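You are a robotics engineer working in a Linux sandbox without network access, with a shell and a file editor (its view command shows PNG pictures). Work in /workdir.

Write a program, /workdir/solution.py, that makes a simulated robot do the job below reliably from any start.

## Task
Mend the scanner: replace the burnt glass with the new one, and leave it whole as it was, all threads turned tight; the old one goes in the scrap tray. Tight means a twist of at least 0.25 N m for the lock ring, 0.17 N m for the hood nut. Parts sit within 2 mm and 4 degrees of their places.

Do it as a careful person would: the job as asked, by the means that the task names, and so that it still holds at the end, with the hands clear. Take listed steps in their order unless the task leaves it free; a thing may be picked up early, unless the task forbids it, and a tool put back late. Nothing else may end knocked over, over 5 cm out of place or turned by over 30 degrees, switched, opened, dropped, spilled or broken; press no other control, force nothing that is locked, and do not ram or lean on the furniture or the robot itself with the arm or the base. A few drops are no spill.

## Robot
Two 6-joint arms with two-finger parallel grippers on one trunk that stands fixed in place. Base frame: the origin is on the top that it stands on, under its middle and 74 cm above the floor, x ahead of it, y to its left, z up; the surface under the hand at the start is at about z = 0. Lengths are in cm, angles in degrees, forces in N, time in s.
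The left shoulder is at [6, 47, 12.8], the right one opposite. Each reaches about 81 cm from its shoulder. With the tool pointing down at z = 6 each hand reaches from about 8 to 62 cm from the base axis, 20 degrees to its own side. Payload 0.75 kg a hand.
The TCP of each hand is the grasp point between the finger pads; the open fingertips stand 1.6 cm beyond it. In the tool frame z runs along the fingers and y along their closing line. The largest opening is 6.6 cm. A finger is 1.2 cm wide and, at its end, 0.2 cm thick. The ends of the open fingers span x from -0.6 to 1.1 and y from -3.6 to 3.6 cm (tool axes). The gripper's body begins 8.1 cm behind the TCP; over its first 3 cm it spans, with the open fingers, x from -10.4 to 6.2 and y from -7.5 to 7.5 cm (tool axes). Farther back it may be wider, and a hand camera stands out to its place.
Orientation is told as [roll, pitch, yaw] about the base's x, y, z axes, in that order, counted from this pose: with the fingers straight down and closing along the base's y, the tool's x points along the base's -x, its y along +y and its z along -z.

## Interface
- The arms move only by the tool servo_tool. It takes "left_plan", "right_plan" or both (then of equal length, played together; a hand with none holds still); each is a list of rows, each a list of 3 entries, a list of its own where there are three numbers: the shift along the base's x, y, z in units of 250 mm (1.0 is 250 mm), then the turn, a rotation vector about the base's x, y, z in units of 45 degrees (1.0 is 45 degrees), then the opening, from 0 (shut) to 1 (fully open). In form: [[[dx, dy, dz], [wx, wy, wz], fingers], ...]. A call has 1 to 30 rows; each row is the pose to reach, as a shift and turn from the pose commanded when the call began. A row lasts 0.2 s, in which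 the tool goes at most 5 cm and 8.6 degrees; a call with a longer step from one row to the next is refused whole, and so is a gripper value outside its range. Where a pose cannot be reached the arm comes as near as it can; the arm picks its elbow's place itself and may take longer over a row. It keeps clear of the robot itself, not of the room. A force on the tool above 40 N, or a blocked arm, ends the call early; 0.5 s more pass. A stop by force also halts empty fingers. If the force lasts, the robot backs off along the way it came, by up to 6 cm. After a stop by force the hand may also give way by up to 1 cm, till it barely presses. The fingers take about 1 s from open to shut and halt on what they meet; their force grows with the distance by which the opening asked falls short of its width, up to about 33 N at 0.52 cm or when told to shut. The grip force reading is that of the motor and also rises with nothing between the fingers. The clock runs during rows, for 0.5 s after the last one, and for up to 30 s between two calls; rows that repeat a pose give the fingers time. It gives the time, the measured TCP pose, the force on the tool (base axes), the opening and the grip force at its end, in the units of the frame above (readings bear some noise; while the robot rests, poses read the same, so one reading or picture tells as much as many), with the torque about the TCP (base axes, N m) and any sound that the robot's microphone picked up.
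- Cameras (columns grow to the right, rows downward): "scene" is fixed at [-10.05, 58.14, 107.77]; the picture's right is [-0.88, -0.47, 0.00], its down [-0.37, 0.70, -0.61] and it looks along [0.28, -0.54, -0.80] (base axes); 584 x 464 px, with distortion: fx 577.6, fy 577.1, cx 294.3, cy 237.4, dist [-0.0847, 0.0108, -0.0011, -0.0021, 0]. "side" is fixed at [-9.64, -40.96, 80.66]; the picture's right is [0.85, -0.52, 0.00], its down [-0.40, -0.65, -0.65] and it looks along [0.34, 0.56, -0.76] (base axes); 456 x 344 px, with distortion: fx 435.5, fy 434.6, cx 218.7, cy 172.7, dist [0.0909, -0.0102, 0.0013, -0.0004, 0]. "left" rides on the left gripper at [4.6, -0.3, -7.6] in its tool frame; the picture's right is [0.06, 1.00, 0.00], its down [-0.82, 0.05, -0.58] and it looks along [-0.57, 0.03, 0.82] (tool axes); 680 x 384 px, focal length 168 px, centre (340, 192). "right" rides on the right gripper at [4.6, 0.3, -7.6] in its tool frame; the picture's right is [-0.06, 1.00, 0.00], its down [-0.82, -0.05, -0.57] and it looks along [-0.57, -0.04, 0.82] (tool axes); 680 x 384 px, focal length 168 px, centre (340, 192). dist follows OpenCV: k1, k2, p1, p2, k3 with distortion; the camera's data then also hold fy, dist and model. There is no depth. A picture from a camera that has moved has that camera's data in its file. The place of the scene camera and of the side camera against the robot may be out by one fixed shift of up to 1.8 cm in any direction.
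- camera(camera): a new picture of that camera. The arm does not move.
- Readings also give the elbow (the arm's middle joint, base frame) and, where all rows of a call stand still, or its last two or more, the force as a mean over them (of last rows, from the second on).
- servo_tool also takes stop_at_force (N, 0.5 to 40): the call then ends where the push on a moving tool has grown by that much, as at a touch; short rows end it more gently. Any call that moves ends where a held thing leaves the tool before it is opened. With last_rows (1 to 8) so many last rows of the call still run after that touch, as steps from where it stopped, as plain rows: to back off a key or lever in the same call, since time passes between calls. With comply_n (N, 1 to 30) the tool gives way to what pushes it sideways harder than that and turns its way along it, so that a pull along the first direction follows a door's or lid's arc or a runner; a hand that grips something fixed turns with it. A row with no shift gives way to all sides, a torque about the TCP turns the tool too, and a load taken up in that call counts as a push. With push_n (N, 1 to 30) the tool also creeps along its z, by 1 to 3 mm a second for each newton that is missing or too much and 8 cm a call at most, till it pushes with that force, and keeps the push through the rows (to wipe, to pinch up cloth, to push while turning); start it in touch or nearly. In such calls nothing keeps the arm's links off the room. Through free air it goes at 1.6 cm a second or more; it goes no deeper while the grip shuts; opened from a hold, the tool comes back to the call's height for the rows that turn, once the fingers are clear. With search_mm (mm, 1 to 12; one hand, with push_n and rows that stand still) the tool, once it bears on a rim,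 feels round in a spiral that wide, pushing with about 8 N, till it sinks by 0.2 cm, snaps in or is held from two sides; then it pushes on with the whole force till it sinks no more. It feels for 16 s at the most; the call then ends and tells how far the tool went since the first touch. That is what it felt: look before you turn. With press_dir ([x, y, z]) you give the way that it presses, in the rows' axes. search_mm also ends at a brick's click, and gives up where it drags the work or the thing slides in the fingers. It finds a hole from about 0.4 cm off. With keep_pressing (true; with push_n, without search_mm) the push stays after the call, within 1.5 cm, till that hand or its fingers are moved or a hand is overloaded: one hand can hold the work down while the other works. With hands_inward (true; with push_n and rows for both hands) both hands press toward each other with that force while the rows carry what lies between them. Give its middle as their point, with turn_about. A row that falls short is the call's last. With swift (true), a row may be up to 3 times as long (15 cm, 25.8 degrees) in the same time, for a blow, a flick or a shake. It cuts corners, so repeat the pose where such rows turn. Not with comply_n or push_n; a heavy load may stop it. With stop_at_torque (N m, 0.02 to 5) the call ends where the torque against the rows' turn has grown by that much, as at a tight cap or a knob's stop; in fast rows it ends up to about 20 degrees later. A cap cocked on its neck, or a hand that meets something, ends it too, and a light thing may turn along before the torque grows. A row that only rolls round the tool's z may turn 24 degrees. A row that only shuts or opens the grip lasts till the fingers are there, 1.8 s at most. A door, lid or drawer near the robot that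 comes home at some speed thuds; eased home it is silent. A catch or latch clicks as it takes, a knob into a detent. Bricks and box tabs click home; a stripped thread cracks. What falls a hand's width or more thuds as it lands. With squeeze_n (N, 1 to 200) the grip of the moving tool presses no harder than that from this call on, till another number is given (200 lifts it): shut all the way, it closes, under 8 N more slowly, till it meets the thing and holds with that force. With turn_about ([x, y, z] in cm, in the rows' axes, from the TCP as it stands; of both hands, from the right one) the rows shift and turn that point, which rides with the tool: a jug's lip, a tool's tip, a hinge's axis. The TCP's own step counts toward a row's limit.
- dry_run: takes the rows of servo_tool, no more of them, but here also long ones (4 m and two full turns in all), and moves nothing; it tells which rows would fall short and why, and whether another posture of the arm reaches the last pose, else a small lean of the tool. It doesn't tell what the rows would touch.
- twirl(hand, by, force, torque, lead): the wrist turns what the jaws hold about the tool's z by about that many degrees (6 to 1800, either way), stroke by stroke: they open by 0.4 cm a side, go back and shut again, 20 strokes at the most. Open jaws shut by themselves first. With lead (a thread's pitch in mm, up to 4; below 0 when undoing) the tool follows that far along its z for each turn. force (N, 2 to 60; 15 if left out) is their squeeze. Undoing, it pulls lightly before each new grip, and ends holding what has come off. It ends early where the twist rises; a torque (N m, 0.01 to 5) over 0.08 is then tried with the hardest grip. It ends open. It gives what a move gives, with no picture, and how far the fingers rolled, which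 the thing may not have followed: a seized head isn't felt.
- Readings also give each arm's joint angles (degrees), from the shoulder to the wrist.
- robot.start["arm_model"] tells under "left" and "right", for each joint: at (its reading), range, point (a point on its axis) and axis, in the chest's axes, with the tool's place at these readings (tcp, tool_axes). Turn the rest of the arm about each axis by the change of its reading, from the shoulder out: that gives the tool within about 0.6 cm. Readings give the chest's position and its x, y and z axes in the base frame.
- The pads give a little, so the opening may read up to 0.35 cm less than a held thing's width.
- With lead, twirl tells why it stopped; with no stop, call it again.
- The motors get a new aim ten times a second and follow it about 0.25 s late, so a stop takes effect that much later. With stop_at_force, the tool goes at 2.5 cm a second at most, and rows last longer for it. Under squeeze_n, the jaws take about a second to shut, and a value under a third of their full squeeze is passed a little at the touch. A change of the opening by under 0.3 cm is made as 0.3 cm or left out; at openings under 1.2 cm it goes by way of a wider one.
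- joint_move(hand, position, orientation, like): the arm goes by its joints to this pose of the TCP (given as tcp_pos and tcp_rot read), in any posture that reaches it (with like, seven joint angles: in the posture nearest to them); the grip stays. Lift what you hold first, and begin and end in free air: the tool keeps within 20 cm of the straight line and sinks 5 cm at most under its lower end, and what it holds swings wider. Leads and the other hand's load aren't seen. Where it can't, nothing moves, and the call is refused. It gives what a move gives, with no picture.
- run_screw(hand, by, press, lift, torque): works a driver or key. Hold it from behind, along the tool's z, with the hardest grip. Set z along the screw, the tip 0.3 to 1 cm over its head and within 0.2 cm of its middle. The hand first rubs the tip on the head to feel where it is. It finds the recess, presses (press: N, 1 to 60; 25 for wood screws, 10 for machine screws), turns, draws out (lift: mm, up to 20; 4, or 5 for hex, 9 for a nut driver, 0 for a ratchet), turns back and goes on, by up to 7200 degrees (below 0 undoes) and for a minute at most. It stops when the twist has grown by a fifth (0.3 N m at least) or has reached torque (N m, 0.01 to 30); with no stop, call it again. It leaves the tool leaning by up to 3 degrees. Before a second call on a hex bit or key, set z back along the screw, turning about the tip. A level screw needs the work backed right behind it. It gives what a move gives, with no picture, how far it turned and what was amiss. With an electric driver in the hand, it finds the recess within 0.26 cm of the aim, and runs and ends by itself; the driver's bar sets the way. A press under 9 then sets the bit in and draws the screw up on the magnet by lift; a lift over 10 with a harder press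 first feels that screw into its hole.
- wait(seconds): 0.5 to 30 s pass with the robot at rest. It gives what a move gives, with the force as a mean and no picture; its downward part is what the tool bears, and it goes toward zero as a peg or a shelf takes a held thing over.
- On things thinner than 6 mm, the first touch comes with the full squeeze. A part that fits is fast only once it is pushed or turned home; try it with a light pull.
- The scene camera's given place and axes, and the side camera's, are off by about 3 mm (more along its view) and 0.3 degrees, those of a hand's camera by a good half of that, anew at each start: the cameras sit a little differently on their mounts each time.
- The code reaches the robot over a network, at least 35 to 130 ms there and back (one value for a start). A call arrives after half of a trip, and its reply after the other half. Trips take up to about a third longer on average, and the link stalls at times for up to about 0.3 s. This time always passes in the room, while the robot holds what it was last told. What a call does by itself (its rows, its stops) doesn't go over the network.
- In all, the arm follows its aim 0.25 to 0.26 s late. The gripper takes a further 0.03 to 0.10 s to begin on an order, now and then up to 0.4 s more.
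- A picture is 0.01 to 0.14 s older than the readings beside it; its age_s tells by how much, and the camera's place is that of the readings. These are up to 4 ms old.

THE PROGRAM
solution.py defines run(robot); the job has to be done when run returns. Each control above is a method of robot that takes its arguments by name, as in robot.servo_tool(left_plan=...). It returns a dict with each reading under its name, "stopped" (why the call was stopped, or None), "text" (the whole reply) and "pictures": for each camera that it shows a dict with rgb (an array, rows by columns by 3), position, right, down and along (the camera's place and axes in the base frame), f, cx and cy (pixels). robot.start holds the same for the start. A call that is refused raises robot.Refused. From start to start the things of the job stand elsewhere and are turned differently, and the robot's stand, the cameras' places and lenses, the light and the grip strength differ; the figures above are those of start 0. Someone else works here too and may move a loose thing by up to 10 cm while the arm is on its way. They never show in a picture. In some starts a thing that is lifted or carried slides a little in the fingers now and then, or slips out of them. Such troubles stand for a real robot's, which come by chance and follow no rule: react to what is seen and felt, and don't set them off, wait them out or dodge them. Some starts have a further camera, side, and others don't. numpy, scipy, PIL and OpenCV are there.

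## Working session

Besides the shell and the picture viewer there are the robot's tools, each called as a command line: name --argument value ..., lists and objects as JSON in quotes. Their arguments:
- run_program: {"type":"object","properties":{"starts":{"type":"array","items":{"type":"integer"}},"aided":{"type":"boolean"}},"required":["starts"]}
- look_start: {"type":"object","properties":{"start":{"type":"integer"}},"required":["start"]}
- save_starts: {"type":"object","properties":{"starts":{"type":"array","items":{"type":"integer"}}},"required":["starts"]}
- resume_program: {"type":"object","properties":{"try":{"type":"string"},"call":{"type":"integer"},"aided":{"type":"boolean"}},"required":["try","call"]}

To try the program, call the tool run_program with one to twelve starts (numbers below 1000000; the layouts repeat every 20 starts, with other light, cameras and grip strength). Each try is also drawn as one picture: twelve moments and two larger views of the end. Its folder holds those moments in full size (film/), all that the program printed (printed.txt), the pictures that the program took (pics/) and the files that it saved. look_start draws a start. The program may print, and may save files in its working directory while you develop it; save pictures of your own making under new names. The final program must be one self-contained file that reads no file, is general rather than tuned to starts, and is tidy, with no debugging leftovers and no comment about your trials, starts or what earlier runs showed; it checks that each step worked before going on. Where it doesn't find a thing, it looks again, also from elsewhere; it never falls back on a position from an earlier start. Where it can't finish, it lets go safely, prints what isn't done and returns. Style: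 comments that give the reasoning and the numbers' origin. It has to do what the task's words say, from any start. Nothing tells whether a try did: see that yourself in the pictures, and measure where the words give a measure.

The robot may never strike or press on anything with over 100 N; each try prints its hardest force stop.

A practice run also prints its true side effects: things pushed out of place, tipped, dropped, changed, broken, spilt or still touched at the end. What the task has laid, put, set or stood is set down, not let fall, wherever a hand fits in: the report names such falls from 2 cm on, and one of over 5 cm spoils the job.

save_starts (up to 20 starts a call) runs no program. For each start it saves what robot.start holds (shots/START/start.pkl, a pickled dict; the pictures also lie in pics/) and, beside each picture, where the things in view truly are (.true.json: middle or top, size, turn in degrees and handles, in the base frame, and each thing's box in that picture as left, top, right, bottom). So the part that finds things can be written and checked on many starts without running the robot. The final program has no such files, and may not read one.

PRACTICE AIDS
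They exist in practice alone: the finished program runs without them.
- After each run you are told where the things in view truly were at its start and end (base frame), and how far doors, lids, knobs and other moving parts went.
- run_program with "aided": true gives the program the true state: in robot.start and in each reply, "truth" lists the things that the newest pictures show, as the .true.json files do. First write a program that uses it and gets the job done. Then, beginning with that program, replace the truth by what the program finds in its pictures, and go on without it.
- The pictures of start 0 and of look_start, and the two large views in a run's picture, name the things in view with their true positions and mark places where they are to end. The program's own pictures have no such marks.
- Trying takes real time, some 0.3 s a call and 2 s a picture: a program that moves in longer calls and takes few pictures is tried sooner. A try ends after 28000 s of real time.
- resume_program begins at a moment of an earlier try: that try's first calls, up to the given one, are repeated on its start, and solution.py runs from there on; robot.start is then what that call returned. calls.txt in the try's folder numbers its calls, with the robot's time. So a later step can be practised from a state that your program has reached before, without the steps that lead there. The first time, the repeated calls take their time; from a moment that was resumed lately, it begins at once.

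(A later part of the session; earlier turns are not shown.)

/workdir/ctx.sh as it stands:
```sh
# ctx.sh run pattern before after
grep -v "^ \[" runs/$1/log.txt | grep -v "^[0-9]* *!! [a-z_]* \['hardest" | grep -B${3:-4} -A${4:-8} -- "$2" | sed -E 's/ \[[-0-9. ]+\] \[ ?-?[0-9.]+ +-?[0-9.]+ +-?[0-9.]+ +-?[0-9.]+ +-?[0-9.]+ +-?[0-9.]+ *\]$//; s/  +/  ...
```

View /workdir/start0/pics/000_scene.png

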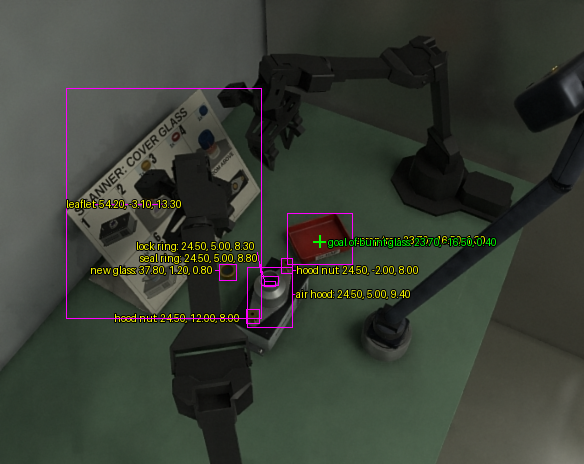

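```bash
cd /workdir; for s in 2 3 5 6 7 8 9 10 11 12 13 14; do echo "== $s"; cat runs/018_start$s/printed.txt | cut -c1-200; tail -1 runs/018_start$s/log.txt | cut -c1-200; done; ls runs/018_start8 | head -80; cat tmp/st.py
```

```text
== 2
the hood nut sits askew in the fingers; trying again
602  DONE t=1060.5 real=1180
== 3
the seal ring is not where it was; trying again
561  DONE t=1019.0 real=1214
== 5
the lock ring sits askew in the fingers; trying again
the left hand cannot bring the hood to its seat; trying again
there is no room for the hood; trying again
there is no room for the hood; trying again
there is no room for the hood; trying again
there is no room for the hood
STOPPED gave up
613  STOPPED gave up
== 6
nothing bears the lock ring; trying again
STOPPED stopped in row 1 (left hand): the force on the tool passed its limit at 41 N (the readings are from after the stop); the commanded pose is now the measured one
220  STOPPED stopped in row 1 (left hand): the force on the tool passed its limit at 41 N (the readings are from after the stop); the commanded pose is now the measured one
== 7
the seal ring does not sit right; trying again
558  DONE t=995.5 real=1101
== 8
the seal ring does not go onto its seat; trying again
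stopped in row 6 (right hand): the held thing left the tool; the commanded pose is now the measured one; trying again
the hood nut is not where it was; trying again
the hood nut is not where it was; trying again
the hood nut is not where it was; trying again
the hood nut is not where it was
STOPPED gave up
553  STOPPED gave up
== 9
565  DONE t=968.7 real=1072
== 10
stopped in row 4 (left hand): the held thing left the tool; the commanded pose is now the measured one; trying again
stopped in row 6 (left hand): the held thing left the tool; the commanded pose is now the measured one; trying again
stopped in row 15 (left hand): the held thing left the tool; the commanded pose is now the measured one; trying again
neither hand can get at the burnt glass; trying again
neither hand can get at the burnt glass; trying again
neither hand can get at the burnt glass; trying again
neither hand can get at the burnt glass
STOPPED gave up
281  STOPPED gave up
== 11
580  DONE t=1019.2 real=1165
== 12
619  DONE t=1004.9 real=1102
== 13
stopped in row 4 (left hand): the held thing left the tool; the commanded pose is now the measured one; trying again
nothing bears the lock ring; trying again
the fingers do not hold the burnt glass; trying again
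stopped in row 6 (left hand): the held thing left the tool; the commanded pose is now the measured one; trying again
the thread of the hood nut does not take; trying again
stopped in row 1 (left hand): the held thing left the tool; the commanded pose is now the measured one; trying again
stopped in row 8 (left hand): the held thing left the tool; the commanded pose is now the measured one; trying again
the left hand finds no free way; trying again
STOPPED the left hand finds no free way
649  STOPPED the left hand finds no free way
== 14
570  DONE t=1024.3 real=1072
calls.txt
ck0000_0.pkl
ck0009_1.pkl
ck0090_2.pkl
ck0161_3.pkl
ck0184_4.pkl
ck0269_5.pkl
ck0290_6.pkl
ck0311_7.pkl
ck0338_8.pkl
ck0411_9.pkl
ck0466_10.pkl
ck0509_11.pkl
film
film.png
log.pkl
log.txt
p0013_see.pkl
p0013_see.png
p0015_see.pkl
p0015_see.png
p0078_hoodnut.pkl
p0078_hoodnut.png
p0081_hoodnut.pkl
p0081_hoodnut.png
p0090_see.pkl
p0090_see.png
p0096_see.pkl
p0096_see.png
p0098_see.pkl
p0098_see.png
p0148_hoodnut.pkl
p0148_hoodnut.png
p0152_hoodnut.pkl
p0152_hoodnut.png
p0161_see.pkl
p0161_see.png
p0164_see.pkl
p0164_see.png
p0172_hood.pkl
p0172_hood.png
p0175_hood.pkl
p0175_hood.png
p0184_see.pkl
p0184_see.png
p0186_see.pkl
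p0186_see.png
p0257_lockring.pkl
p0257_lockring.png
p0260_lockring.pkl
p0260_lockring.png
p0269_see.pkl
p0269_see.png
p0271_see.pkl
p0271_see.png
p0277_sealring.pkl
p0277_sealring.png
p0279_sealring.pkl
p0279_sealring.png
p0290_see.pkl
p0290_see.png
p0295_see.pkl
p0295_see.png
p0299_burntglass.pkl
p0299_burntglass.png
p0302_burntglass.pkl
p0302_burntglass.png
p0311_see.pkl
p0311_see.png
p0314_see.pkl
p0314_see.png
p0316_see.pkl
p0316_see.png
p0320_newglass.pkl
p0320_newglass.png
p0322_newglass.pkl
p0322_newglass.png
p0324_newglass.pkl
p0324_newglass.png
p0331_newglass.pkl
import re,glob,sys,pickle,numpy as np
np.set_printoptions(suppress=True,precision=2,linewidth=220)
num=lambda s:np.array([float(x) for x in re.findall(r'-?\d+\.?\d*(?:e-?\d+)?',s)])
runs=[r for p in sys.argv[1:] for r in sorted(glob.glob(f'/workdir/runs/{p}_*'))]
for r in runs:
    L=[l for l in open(r+'/log.txt')];out=[];cur=None
    for l in L:
        if '=====' in l: step=l.split('=====')[1].split('t=')[0].split()[-1]
        if ' insert ' in l: cur=[step];out.append(cur)
        elif cur is not None and 'lower True' in l:
            x=num(re.search(r'rel \[([^\]]*)\]',l).group(1));x[1]=(x[1]+3.5)%7-3.5;cur.append(f'{np.hypot(*x[:2]):.2f}@{x[2]:.2f}')
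        elif cur is not None and any(k in l for k in('grip','start_thread','PRINT')): cur=None
    print(r.split('/')[-1],' | '.join(' '.join(c) for c in out))
```

```bash
cd /workdir; ./ctx.sh 018_start8 "=====" 0 60 200 | grep -v "turn \|grip \|pull " | head -220
```

```text
0 ===== 0 find the scanner, the tray and the new glass t=0.0 real=0
5 travel l [33.59 42.44 31.15] [-0.3 -0.6 -9.9] F [ 2.4 -0.8 1.9] T 0.0 w 6.59
6 travel r [ 33.52 -42.23 31.15] [-0. -0.2 9.6] F [2.7 1.2 1.8] T -0.05 w 6.59
7 spot scanner 0.92 [19.75 -0.25 0. ] 0 
7 spot leaflet 1.1 [35.5 -0.75 0. ] 10 
7 spot scrap tray 1.0 [ 20. -31. 0.] -78 TRUE [ 19.9 -31.1 1.3] tilt 0 yaw -78.0
7 spot new glass 1.0 [21. 15.75 0. ] 0 TRUE [21.2 16.2 0.8] tilt 0 yaw 74.0
9 ===== 1 take off the hood nut t=13.2 real=14
9 take_bearings l t=13.2 real=14
10 travel l [19.48 4.89 17.24] [ 0.3 0.8 -44.4] F [-0.4 3. -1.2] T -0.06 w 6.59
12 travel l [19.72 4.5 17.09] [ 0.3 0.1 -135.3] F [ 1.5 -5.2 1.1] T 0.02 w 6.59
13 see 3 l [19.3 4.46 17.2 ] [ -0.9 -1.7 -135.9] F [ 1.5 -5.2 1.1] T 0.02 w 6.59
13 pick l hood nut t=25.8 real=25
14 travel l [18.6 6.49 12.71] [ 0. -0.1 -44.4] F [ 1.1 -0.7 1.3] T -0.01 w 3.81
15 see 2 l [18.5 6.6 12.76] [ 0.1 0. -44.4] F [ 1.1 -0.7 1.3] T -0.01 w 3.81
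23 settle off [-0.01 0.14 -0.18]
78 see 1 tip [-0.06 -0.01 3.23] hold [-0.39 0.01] mid [18.28 6.54 10.27] rel [-0.28 7.1 10.27] TRUE [19.4 7.1 10.3] tilt 2 yaw -102.0
78 park l t=144.1 real=141
80 travel l [13.4 17.06 6.55] [ -0.2 -0.4 -44.6] F [ 0.5 -1.1 0.3] T -0.04 w 2.24
81 see 0 tip [0. 0. 3.2] hold [-0.77 -0.01] mid [13.42 17.04 4.75] rel [-5.06 17.65 4.75] TRUE [14.5 17.5 4.8] tilt 2 yaw 129.0
81 set_down l [13.5 17. 0. ] [[-0.71 0.71 0.01]
87 lower True [13.52 16.99 -0.01] rel [-4.95 17.59 -0.01] [ 0. 5.1 20.8]
90 see 0 l [13.43 17.12 5.36] [ -0.4 -0.8 -44.5] F [-0.6 0.5 -2.2] T 0.03 w 3.86
90 behold [13.57 16.98 -0.04] 0.0 -129.0 rel [-4.91 17.59 -0.04] TRUE [14.6 17.5 1.4] tilt 0 yaw 129.0
90 ===== 2 take off the hood nut t=162.9 real=165
91 travel l [34.25 42.45 30.89] [ 0.2 0.4 -9.9] F [-2.9 0.3 -3.3] T 0.03 w 3.86
91 take_bearings r t=168.2 real=168
93 travel r [18.59 -5.58 17.35] [ 0.8 0.5 135.9] F [ 0. -2.9 -1.1] T -0.04 w 6.59
95 travel r [18.59 -5.62 17. ] [-0.2 0.2 45.4] F [-1.3 -4.1 -1. ] T 0.05 w 6.59
96 see 4 r [18.75 -5.41 17.08] [-0.5 -1.1 45.5] F [-1.3 -4.1 -1. ] T 0.05 w 6.59
96 pick r hood nut t=181.2 real=179
97 travel r [19.19 -6.84 12.81] [ 0.4 -0.7 45.3] F [-0.4 0.1 1. ] T -0.06 w 3.81
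98 see 3 r [19.29 -6.93 12.8 ] [ 0.1 -0.9 45.9] F [-0.4 0.1 1. ] T -0.06 w 3.81
148 see 3 tip [ 0.07 -0.02 3.22] hold [-0.53 0.54] mid [19.68 -7. 10.12] rel [-0.03 -7.14 10.12] TRUE [19.6 -7.2 10.3] tilt 1 yaw -59.0
148 park r t=276.6 real=257
151 travel r [ 19.67 -16.08 6.53] [ 0.6 -0.6 -90.4] F [0.4 0.7 1.1] T -0.02 w 2.27
152 see 0 tip [ 0.11 -0.02 3.18] hold [-0.26 0.51] mid [ 19.68 -16. 4.75] rel [ -0.18 -16.14 4.75] TRUE [ 19.4 -16.1 4.9] tilt 0 yaw -24.0
152 set_down r [ 19.5 -16. 0. ] [[-0. 1. 0.01]
158 lower True [ 19.54 -15.93 -0.07] rel [ -0.32 -16.06 -0.07] [-1. -2.9 16.7]
161 see 0 r [ 19.48 -16.11 5.32] [ 1. 0.4 -89.9] F [-0.5 0.5 -2.2] T -0.02 w 3.75
161 behold [ 19.51 -15.92 -0.13] 0.0 36.4 rel [ -0.36 -16.06 -0.13] TRUE [ 19.2 -16. 1.4] tilt 0 yaw -23.0
161 ===== 3 take off the hood t=304.9 real=286
162 travel r [ 34.12 -42.09 31. ] [-0.2 0.4 10.1] F [-2.7 0.7 -2. ] T -0.02 w 3.75
162 pick l hood t=310.8 real=290
163 travel l [19.11 0.02 15.58] [ -0.1 0.2 -43.3] F [0.6 1.8 1. ] T 0.01 w 5.94
164 see 4 l [19.27 -0.01 15.48] [ -0.4 0.6 -43.5] F [0.6 1.8 1. ] T 0.01 w 5.94
172 see 3 tip [0.07 0.04 6.89] hold [ 0.34 -0.35] mid [19.52 0.11 13.62] rel [-0.05 -0.03 13.62] TRUE [19.5 0. 13.5] tilt 0 yaw -90.0
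172 park l t=327.3 real=302
174 travel l [ 4.24 15.78 10.21] [ -1.2 0.4 -15.4] F [ 0. -0.6 0.6] T -0.02 w 4.0
175 see 0 tip [0.08 0.05 6.93] hold [ 0.31 -0.41] mid [ 4.11 15.77 6.49] rel [-15.2 15.88 6.49] TRUE [ 4.4 16. 6.6] tilt 1 yaw -62.0
175 set_down l [ 4.5 15.5 0. ] [[-0.97 0.26 -0.01]
181 lower True [ 4.45 15.37 -0.09] rel [-14.87 15.48 -0.09] [-1.1 2.1 15.3]
184 see 0 l [ 4.64 15.52 9.08] [ -0.6 0.6 -13.8] F [ 1. 0.9 -0.8] T -0.04 w 5.99
184 behold [ 4.55 15.39 -0.15] 0.2 30.6 rel [-14.76 15.5 -0.15] TRUE [ 4.8 15.6 3.2] tilt 0 yaw -61.0
184 ===== 4 take off the lock ring t=342.0 real=318
184 pick l lock ring t=342.0 real=318
185 travel l [19.91 0.1 12.18] [ 0.1 0.2 -44.1] F [-0.5 0. 1.9] T 0.04 w 6.59
186 see 4 l [19.91 0.12 12.16] [ 0.2 0.2 -44.2] F [-0.5 0. 1.9] T 0.04 w 6.59
252 settle off [0.01 0.13 0.14]
257 see 2 tip [ 0.23 -0.02 2.84] hold [0.46 0.63] mid [19.43 0.29 11.11] rel [-0.11 0.06 11.11] TRUE [19.5 0.2 11. ] tilt 2 yaw -143.0
257 park l t=477.3 real=436
259 travel l [19.43 24.4 6.38] [ 0.5 0.5 -74.8] F [ 0.3 -0.6 1.2] T -0.01 w 5.32
260 see 0 tip [ 0.2 -0.01 2.91] hold [1.55 0.59] mid [19.38 24.65 4.72] rel [ 0.21 24.42 4.72] TRUE [20.1 24.3 4.9] tilt 0 yaw 60.0
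260 set_down l [19.5 24.5 0. ] [[-0.26 0.97 0. ]
266 lower True [19.6 24.31 -0.13] rel [ 0.42 24.08 -0.13] [-1. 4. 19.9]
269 see 0 l [19.56 24.03 5.34] [ 0.6 1.1 -75.6] F [-1. 1. -1.8] T 0.03 w 6.59
269 behold [19.61 24.37 -0.11] 0.1 -156.7 rel [ 0.43 24.14 -0.11] TRUE [20.2 24. 1.3] tilt 0 yaw 60.0
269 ===== 5 take off the seal ring t=497.3 real=458
269 pick l seal ring t=497.3 real=458
270 travel l [19.69 -0.22 11.32] [ 0.3 0.4 -43.8] F [ 1. -1. 1.1] T -0.01 w 5.59
271 see 4 l [19.72 -0.25 11.3 ] [ 0.3 0.4 -43.9] F [ 1. -1. 1.1] T -0.01 w 5.59
277 see 4 tip [-0.01 0.01 1.85] hold [0.55 0. ] mid [19.53 0.26 10.05] rel [-0.03 0.05 10.05] TRUE [19.5 0.1 10.1] tilt 0 yaw -90.0
277 park l t=509.4 real=469
278 travel l [26.88 29.19 5.39] [-0.4 0.3 0.3] F [-0.2 0.8 0.5] T 0.01 w 4.0
279 see 0 tip [0.01 0.02 2.17] hold [-1.15 -0.09] mid [26.87 29.19 3.71] rel [ 7.73 28.87 3.71] TRUE [27.7 28.9 3.9] tilt 3 yaw -46.0
279 set_down l [27. 29. 0.] [[-1. 0. 0.02]
287 lower True [27.12 28.94 -0.53] rel [ 7.97 28.62 -0.53] [-0.1 1.9 19.6]
290 see 0 l [26.81 29.05 3.66] [-0.7 -2.3 -0.7] F [-0.6 -0.5 -2.3] T 0.03 w 5.59
290 behold [27.14 29.01 -0.21] 0.1 45.2 rel [ 7.99 28.68 -0.21] TRUE [27.9 28.6 0.5] tilt 0 yaw -46.0
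290 ===== 6 put the burnt glass in the tray t=527.1 real=496
292 travel l [34.55 42.14 30.72] [ 0.5 0.7 -9.5] F [-1.5 0.7 -2.5] T -0.01 w 5.59
292 pick r burnt glass t=531.3 real=498
294 travel r [19.57 0.05 11.79] [ 0.4 0.3 45.1] F [-1.2 -3.6 -0.4] T -0.04 w 5.16
295 see 4 r [19.66 -0.04 11.84] [ 0.7 0.4 45.1] F [-1.2 -3.6 -0.4] T -0.04 w 5.16
299 see 3 tip [ 0.01 -0.01 2.34] hold [ 1.38 -0.2 ] mid [19.42 -0.09 9.17] rel [-0.12 -0.15 9.17] TRUE [19.5 -0.1 9.1] tilt 1 yaw -89.0
299 discard r t=543.8 real=509
301 travel r [ 19.94 -30.93 10.1 ] [-0.2 1. 45.1] F [0.1 0.9 1.6] T 0.04 w 3.48
302 see 0 tip [-0.01 0.02 2.4 ] hold [ 1.43 -0.22] mid [ 19.91 -30.95 8.45] rel [ -0.14 -31.02 8.45] TRUE [ 19.6 -31.1 8.6] tilt 1 yaw -91.0
302 spot scrap tray 0.7 [ 20.25 -31. 0. ] -78 TRUE [ 19.9 -31.1 1.3] tilt 0 yaw -78.0
302 set_down r [ 20.25 -31. 0.4 ] [[-0.71 -0.71 -0.01]
308 lower True [ 20.33 -30.98 0.32] rel [ 0.28 -31.06 0.32] [-1.1 -3.1 17.3]
311 see 0 r [ 20.25 -31.24 5. ] [ 0.1 1.2 44.4] F [-0.7 -0.2 -1.7] T 0.02 w 5.16
311 behold [ 20.22 -31.03 0.29] 0.0 -1.1 rel [ 0.17 -31.11 0.29] TRUE [ 19.8 -31.1 1.2] tilt 0 yaw -91.0
311 ===== 7 put on the new glass t=559.9 real=527
312 travel r [ 34.46 -41.99 30.44] [-0. 0.7 9.9] F [-2.7 1.1 -1.9] T -0.02 w 5.16
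312 pick l new glass t=564.2 real=530
313 travel l [20.73 16.01 7.23] [ -0.1 -0.7 -59.5] F [ 1.4 -1.2 0.6] T 0.02 w 5.29
314 see 0 l [20.73 16.01 7.23] [ -0.1 -0.7 -59.5] F [ 1.4 -1.2 0.6] T 0.02 w 5.29
314 behold [20.79 16.26 -0.02] 0.1 -0.0 rel [ 1.52 16.17 -0.02] TRUE [21.2 16.2 0.8] tilt 0 yaw 74.0
316 see 0 l [20.83 16.37 3.94] [ -0. -0.1 -60.2] F [ 0.6 -0.8 1.5] T 0.07 w 5.29
316 behold [20.77 16.3 0.01] 0.2 -0.0 rel [ 1.51 16.21 0.01] TRUE [21.2 16.2 0.8] tilt 0 yaw 74.0
320 see 0 tip [-0.27 -0.01 2.39] hold [2.34 0.13] mid [20.65 16.55 3.15] rel [ 1.39 16.46 3.15] TRUE [21. 16.4 3.2] tilt 1 yaw 73.0
320 insert l t=576.4 real=542
321 travel l [19.43 -0.13 10.76] [ 0.6 2.8 -44.3] F [ 0. -0.3 1.6] T -0.03 w 3.48
322 see 3 tip [-0.2 0. 2.22] hold [1.61 0.14] mid [19.53 -0.18 9.29] rel [-0.01 -0.24 9.29] TRUE [19.6 -0.3 9.2] tilt 3 yaw 89.0
323 lower False [19.45 0.14 8.03] rel [-0.09 0.08 8.03] [ 0.9 -5.2 -1.2]
324 see 3 tip [-0.25 0.01 2.25] hold [3.12 0.08] mid [19.47 0.09 8.74] rel [-0.09 0.04 8.74] TRUE [19.5 0. 8.7] tilt 1 yaw 90.0
330 lower True [19.56 -0.1 7.87] rel [ 0.01 -0.15 7.87] [ 1.7 -4.9 1.9]
331 see 3 tip [-0.24 0.01 2.18] hold [4.48 0. ] mid [19.57 -0.07 8.69] rel [ 0.01 -0.12 8.69] TRUE [19.6 -0.2 8.5] tilt 1 yaw 90.0
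334 lower True [19.45 0.01 7.44] rel [-0.11 -0.04 7.44] [-0.6 1.9 11.8]
335 see 3 tip [-0.22 0.03 2.15] hold [ 4.55 -0.22] mid [19.45 0.04 8.23] rel [-0.1 -0. 8.23] TRUE [19.5 -0.1 8. ] tilt 0 yaw 90.0
338 see 4 l [19.42 -0.09 11.36] [ -0.1 4.6 -43.9] F [-0.4 -0.6 -2.7] T -0.03 w 5.16
338 behold [19.45 0.06 7.51] 0.7 16.1 rel [-0.1 0.01 7.51] TRUE [19.5 -0.1 8.1] tilt 0 yaw 90.0
338 ===== 8 put on the seal ring t=596.9 real=566
338 pick l seal ring t=596.9 real=566
339 travel l [27.24 29.02 6.98] [-0.7 -0.9 0.4] F [ 0.7 -1. 1.4] T 0.0 w 5.56
340 see 0 l [27.24 29.02 6.98] [-0.7 -0.9 0.4] F [ 0.7 -1. 1.4] T 0.0 w 5.56
340 behold [27.23 28.83 -0.21] 0.2 45.2 rel [ 8.15 28.65 -0.21] TRUE [27.9 28.6 0.5] tilt 0 yaw -46.0
342 settle off [-0.1 0.12 0.01]
343 see 0 l [27.13 28.94 3.21] [ 0.5 -0.3 -0. ] F [2.3 0.2 1. ] T 0.0 w 5.56
343 behold [27.19 28.81 -0.11] 0.2 45.2 rel [ 8.11 28.63 -0.11] TRUE [27.9 28.6 0.5] tilt 0 yaw -46.0
347 see 0 tip [-0.07 0.01 1.97] hold [ 1.29 -0.1 ] mid [27.08 28.81 2.94] rel [ 8. 28.64 2.94] TRUE [27.8 28.6 3. ] tilt 0 yaw -46.0
347 insert l t=611.3 real=579
348 travel l [19.64 -0.21 11.14] [ -0.3 1.8 -44.1] F [ 0. -0.7 1. ] T 0.0 w 4.0
349 see 4 tip [-0.07 0.01 1.94] hold [ 1.48 -0.06] mid [19.67 -0.2 9.7 ] rel [ 0.11 -0.25 9.7 ] TRUE [19.7 -0.2 9.8] tilt 2 yaw -90.0
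350 lower False [19.6 0.07 8.99] rel [0.04 0.02 8.99] [ 1.3 -6.1 0. ]
351 see 4 tip [-0.05 0.01 1.91] hold [ 1.18 -0.09] mid [19.59 0.06 9.53] rel [0.03 0.01 9.53] TRUE [19.6 0. 9.6] tilt 2 yaw -90.0
356 lower True [19.54 -0. 8.31] rel [-0.02 -0.05 8.31] [ 0. -0.3 4.7]
357 see 4 tip [0.17 0. 1.59] hold [-2.15 -0.05] mid [19.41 0.15 9.1 ] rel [-0.14 0.1 9.1 ] TRUE [19.6 0. 8.8] tilt 1 yaw -90.0
360 lower True [19.44 0.11 8.55] rel [-0.11 0.06 8.55] [-1.5 3.6 6.2]
361 see 4 tip [0.28 0.01 1.47] hold [-5.7 -0.08] mid [19.38 0.14 9.18] rel [-0.17 0.1 9.18] TRUE [19.6 -0.1 8.8] tilt 0 yaw -90.0
364 lower True [19.38 0.06 8.66] rel [-0.17 0.03 8.66] [-2.2 2.2 9.4]
365 weak fit 0.59
365 see 2 tip [0.4 0.06 1.33] hold [-9.55 -0.23] mid [19.41 0.19 9.28] rel [-0.14 0.15 9.28] TRUE [19.6 -0.1 8.8] tilt 0 yaw -90.0
368 lower True [19.39 0.24 8.75] rel [-0.16 0.19 8.75] [-2.4 8.6 5.1]
369 weak fit 0.53
369 see 4 tip [0.47 0.03 1.31] hold [-12.91 -0.15] mid [19.25 0.21 9.27] rel [-0.27 0.17 9.27] TRUE [19.6 -0.1 8.8] tilt 0 yaw -90.0
369 PRINT the seal ring does not go onto its seat; trying again
371 TRUTH [('new glass', [19.5, -0.1, 8.0], 0), ('seal ring', [19.6, -0.1, 8.8], 0), ('air hood', [4.8, 15.6, 3.2], 0), ('lock ring', [20.2, 24.0, 1.3], 0), ('hood nut', [14.6, 17.5, 1.4], 0), ('hood 
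371 recover l t=642.1 real=636
373 see 4 tip [ 0.19 -0. 1.74] hold [-11.02 0.03] mid [19.33 0.19 9.88] rel [-0.19 0.15 9.88] TRUE [19.4 0.1 9.8] tilt 0 yaw -91.0
373 park l t=645.1 real=640
374 travel l [28.22 27.62 5.28] [ -0.5 -11.5 -0.1] F [0.9 0.1 1.9] T 0.05 w 4.0
375 see 0 tip [0.06 0.01 1.98] hold [-9.53 0.04] mid [28.54 27.61 3.83] rel [ 9.47 27.42 3.83] TRUE [29.2 27.4 4. ] tilt 2 yaw -46.0
375 set_down l [28.5 27.5 0. ] [[-0.99 -0. 0.17]
381 lower True [28.65 27.38 -0.15] rel [ 9.58 27.18 -0.15] [-1.3 0.7 13.8]
384 see 0 l [28.17 27.5 3.91] [-0.3 -9.5 0.3] F [ 0.1 0. -1.8] T -0.02 w 5.59
384 behold [28.62 27.43 -0.11] 0.1 45.6 rel [ 9.55 27.24 -0.11] TRUE [29.3 27.2 0.5] tilt 0 yaw -46.0
384 recover r t=660.6 real=671
384 pick l seal ring t=660.6 real=671
385 travel l [28.63 27.63 6.26] [ 0.4 -0.2 0.3] F [-2.5 1.3 -0.5] T 0.0 w 5.59
386 see 0 l [28.63 27.63 6.26] [ 0.4 -0.2 0.3] F [-2.5 1.3 -0.5] T 0.0 w 5.59
386 behold [28.58 27.39 -0.14] 0.2 45.6 rel [ 9.51 27.2 -0.14] TRUE [29.3 27.2 0.5] tilt 0 yaw -46.0
389 see 0 l [28.48 27.41 3.23] [ 0.1 0.3 -0.3] F [-1.2 -1. 0.9] T 0.02 w 5.59
389 behold [28.61 27.38 -0.09] 0.2 45.6 rel [ 9.53 27.19 -0.09] TRUE [29.3 27.2 0.5] tilt 0 yaw -46.0
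393 see 0 tip [0.05 0.01 1.92] hold [1.1 0.08] mid [28.56 27.53 2.92] rel [ 9.49 27.34 2.92] TRUE [29.2 27.3 3. ] tilt 0 yaw -45.0
393 insert l t=670.3 real=683
394 travel l [19.8 -0.36 11.35] [ 0.3 1.3 -43.7] F [ 0.7 -0.7 1.4] T 0.0 w 4.0
395 see 4 tip [ 0.08 -0. 1.86] hold [0.84 0.23] mid [19.74 -0.27 9.99] rel [ 0.21 -0.3 9.99] TRUE [19.8 -0.3 10. ] tilt 1 yaw -90.0
396 lower False [19.68 0.09 8.94] rel [0.15 0.06 8.94] [ 1.7 -5.1 -0.1]
397 see 3 tip [0.07 0.01 1.85] hold [1.33 0.25] mid [19.68 0.1 9.45] rel [0.15 0.07 9.45] TRUE [19.7 0.1 9.5] tilt 1 yaw -90.0
402 settle off [-0. 0.17 0.05]
407 lower True [19.51 -0.04 8.27] rel [-0.02 -0.06 8.27] [-1. -2. 10.9]
408 see 4 tip [0.21 0.01 1.64] hold [-0.5 0.23] mid [19.44 0.06 8.98] rel [-0.09 0.03 8.98] TRUE [19.6 0. 8.8] tilt 0 yaw -90.0
411 see 4 l [19.49 0.15 11.77] [ 0. 1.5 -44.1] F [ 0.3 1.1 -2.3] T -0.03 w 5.59
411 behold [19.4 0.06 8.5 ] 0.7 1.2 rel [-0.12 0.03 8.5 ] TRUE [19.5 0. 8.8] tilt 0 yaw -90.0
411 ===== 9 put on the lock ring t=690.6 real=712
411 pick l lock ring t=690.6 real=712
412 travel l [19.73 24.42 8.56] [ 0.3 -0.9 -60.1] F [0.6 0.1 1.6] T -0.01 w 6.59
413 see 0 l [19.73 24.42 8.56] [ 0.3 -0.9 -60.1] F [0.6 0.1 1.6] T -0.01 w 6.59
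413 behold [19.69 24.06 -0.11] 0.1 -156.7 rel [ 0.57 24.02 -0.11] TRUE [20.2 24. 1.3] tilt 0 yaw 60.0
416 see 0 l [19.6 24.13 4.82] [ 0. -0.1 -60.1] F [ 0.5 -0.4 0.8] T 0.02 w 6.59
416 behold [19.72 24.06 -0.1 ] 0.2 -156.7 rel [ 0.6 24.02 -0.1 ] TRUE [20.2 24. 1.3] tilt 0 yaw 60.0
420 see 0 tip [-0.07 0.01 2.79] hold [ 1.21 -0.39] mid [19.57 24.05 3.65] rel [ 0.45 24.01 3.65] TRUE [20.1 24. 3.8] tilt 1 yaw 60.0
420 insert l t=704.2 real=725
421 travel l [19.68 -0.32 12.34] [ -0. 0.5 -43.8] F [ 0.8 -1.3 1. ] T -0.05 w 5.24
422 see 4 tip [-0.01 0. 2.73] hold [ 0.11 -0.22] mid [19.67 -0.32 10.85] rel [ 0.14 -0.36 10.85] TRUE [19.7 -0.4 10.8] tilt 0 yaw 77.0
423 lower False [19.59 0.03 9.54] rel [ 0.06 -0.01 9.54] [ 1.1 -4.6 0.5]
424 see 4 tip [-0.01 0. 2.73] hold [ 0.2 -0.15] mid [19.58 0.02 10.78] rel [ 0.06 -0.02 10.78] TRUE [19.7 0. 10.8] tilt 0 yaw 76.0
430 lower False [19.54 0.05 8.38] rel [0.02 0.02 8.38] [ 0.2 -1.9 0.7]
431 see 4 tip [-0. -0.02 2.72] hold [0.11 0. ] mid [19.53 0.05 9.66] rel [0.01 0.02 9.66] TRUE [19.6 0. 9.6] tilt 0 yaw 77.0
436 lower True [19.41 0.01 7.43] rel [-0.12 -0.02 7.43] [-0.1 -1.8 10.6]
437 see 4 tip [ 0.01 -0.01 2.7 ] hold [ 0.02 -0.1 ] mid [19.42 0.03 8.68] rel [-0.11 -0. 8.68] TRUE [19.5 0. 8.6] tilt 0 yaw 77.0
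437 start_thread l t=721.5 real=748
439 tighten l lock ring t=725.8 real=754
462 !! servo_tool ['stopped in row 3 (left hand): the torque grew by the amount asked']
466 ===== 10 put on the hood t=789.9 real=860
467 pick l hood t=789.9 real=861
469 travel l [ 4.5 15.3 12.47] [ -0.9 -0.5 -13.9] F [-0.1 -1.4 0.5] T 0.0 w 5.99
470 see 0 l [ 4.5 15.3 12.47] [ -0.9 -0.5 -13.9] F [-0.1 -1.4 0.5] T 0.0 w 5.99
470 behold [ 4.54 15.26 -0.09] 0.1 30.5 rel [-14.73 15.48 -0.09] TRUE [ 4.8 15.6 3.2] tilt 0 yaw -61.0
472 see 0 l [ 4.49 15.31 8.74] [ -0.1 -0. -14.3] F [-0.4 -0.2 2.1] T 0.01 w 5.99
472 behold [ 4.52 15.24 -0.08] 0.2 30.5 rel [-14.75 15.46 -0.08] TRUE [ 4.8 15.6 3.2] tilt 0 yaw -61.0
477 see 0 tip [0.02 0.07 6.83] hold [ 0.13 -0.7 ] mid [ 4.45 15.36 5.43] rel [-14.82 15.58 5.43] TRUE [ 4.7 15.7 5.5] tilt 0 yaw -61.0
477 insert l t=803.2 real=879
478 travel l [19.8 -0.3 16.92] [ -0.5 0.9 -44.1] F [ 0.5 -5.6 0. ] T 0.01 w 4.0
479 see 3 tip [0.04 0.07 6.84] hold [-0.03 -0.65] mid [19.72 -0.23 13.29] rel [ 0.19 -0.27 13.29] TRUE [19.8 -0.3 13.3] tilt 1 yaw -90.0
480 lower False [19.55 0.06 9.71] rel [0.04 0.02 9.71] [ 1. -5.8 -0.5]
481 see 3 tip [0.04 0.07 6.81] hold [ 0.08 -0.64] mid [19.55 0.04 12.95] rel [ 0.03 -0.01 12.95] TRUE [19.6 0. 12.9] tilt 0 yaw -90.0
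489 lower False [19.48 0.11 7.96] rel [-0.04 0.07 7.96] [-0.6 -1.9 0.3]
490 see 4 tip [0.04 0.07 6.79] hold [ 0.14 -0.6 ] mid [19.44 0.13 11.18] rel [-0.07 0.07 11.18] TRUE [19.5 0.1 11.1] tilt 0 yaw -90.0
498 lower True [19.58 -0.23 7.55] rel [ 0.06 -0.28 7.55] [ 1.9 -5.8 2.7]
499 see 4 tip [0.11 0.07 6.79] hold [-0.54 -0.7 ] mid [19.57 -0.14 10.76] rel [ 0.05 -0.19 10.76] TRUE [19.6 -0.2 10.7] tilt 1 yaw -90.0
505 lower True [19.55 -0.06 6.29] rel [ 0.04 -0.11 6.29] [ 0.3 -2.9 10.2]
506 see 4 tip [0.17 0.08 6.79] hold [-1.17 -0.76] mid [19.51 0.02 9.49] rel [ 0. -0.04 9.49] TRUE [19.6 0. 9.4] tilt 1 yaw -90.0
509 see 4 l [19.52 -0. 15.31] [ -1.2 -1.4 -44. ] F [ 0.4 0.1 -1.3] T -0.03 w 5.99
509 behold [19.5 0.02 6.28] 0.3 0.9 rel [-0.01 -0.04 6.28] TRUE [19.5 0. 9.4] tilt 0 yaw -90.0
509 ===== 11 put on the hood nut t=837.6 real=940
510 travel l [33.7 42.17 31.46] [ -0.1 -0.3 -10.1] F [-2.3 0.3 -2.8] T 0.03 w 5.99
510 pick r hood nut t=844.4 real=946
511 travel r [ 19.49 -16.23 8.46] [-0. -0.2 59.5] F [0.2 1. 1.1] T 0.05 w 3.97
512 see 0 r [ 19.49 -16.23 8.46] [-0. -0.2 59.5] F [0.2 1. 1.1] T 0.05 w 3.97
512 behold [ 19.47 -16.03 -0.15] 0.0 36.4 rel [ -0.31 -16.09 -0.15] TRUE [ 19.2 -16. 1.4] tilt 0 yaw -23.0
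513 settle off [-0.12 -0.03 0.02]
514 see 0 r [ 19.35 -16.06 5.07] [-0.1 -0.2 60.2] F [0.1 0.6 1. ] T 0.02 w 3.97
514 behold [ 19.49 -16.1 -0.06] 0.0 36.4 rel [ -0.3 -16.16 -0.06] TRUE [ 19.2 -16. 1.4] tilt 0 yaw -23.0
520 see 0 tip [ 0.15 -0. 3.13] hold [-0.79 -0.18] mid [ 19.61 -16.19 3.95] rel [ -0.17 -16.25 3.95] TRUE [ 19.4 -16.1 4. ] tilt 0 yaw -23.0
520 insert r t=858.0 real=963
521 !! servo_tool ['stopped in row 6 (right hand): the held thing left the tool']
521 PRINT stopped in row 6 (right hand): the held thing left the tool; trying again
```

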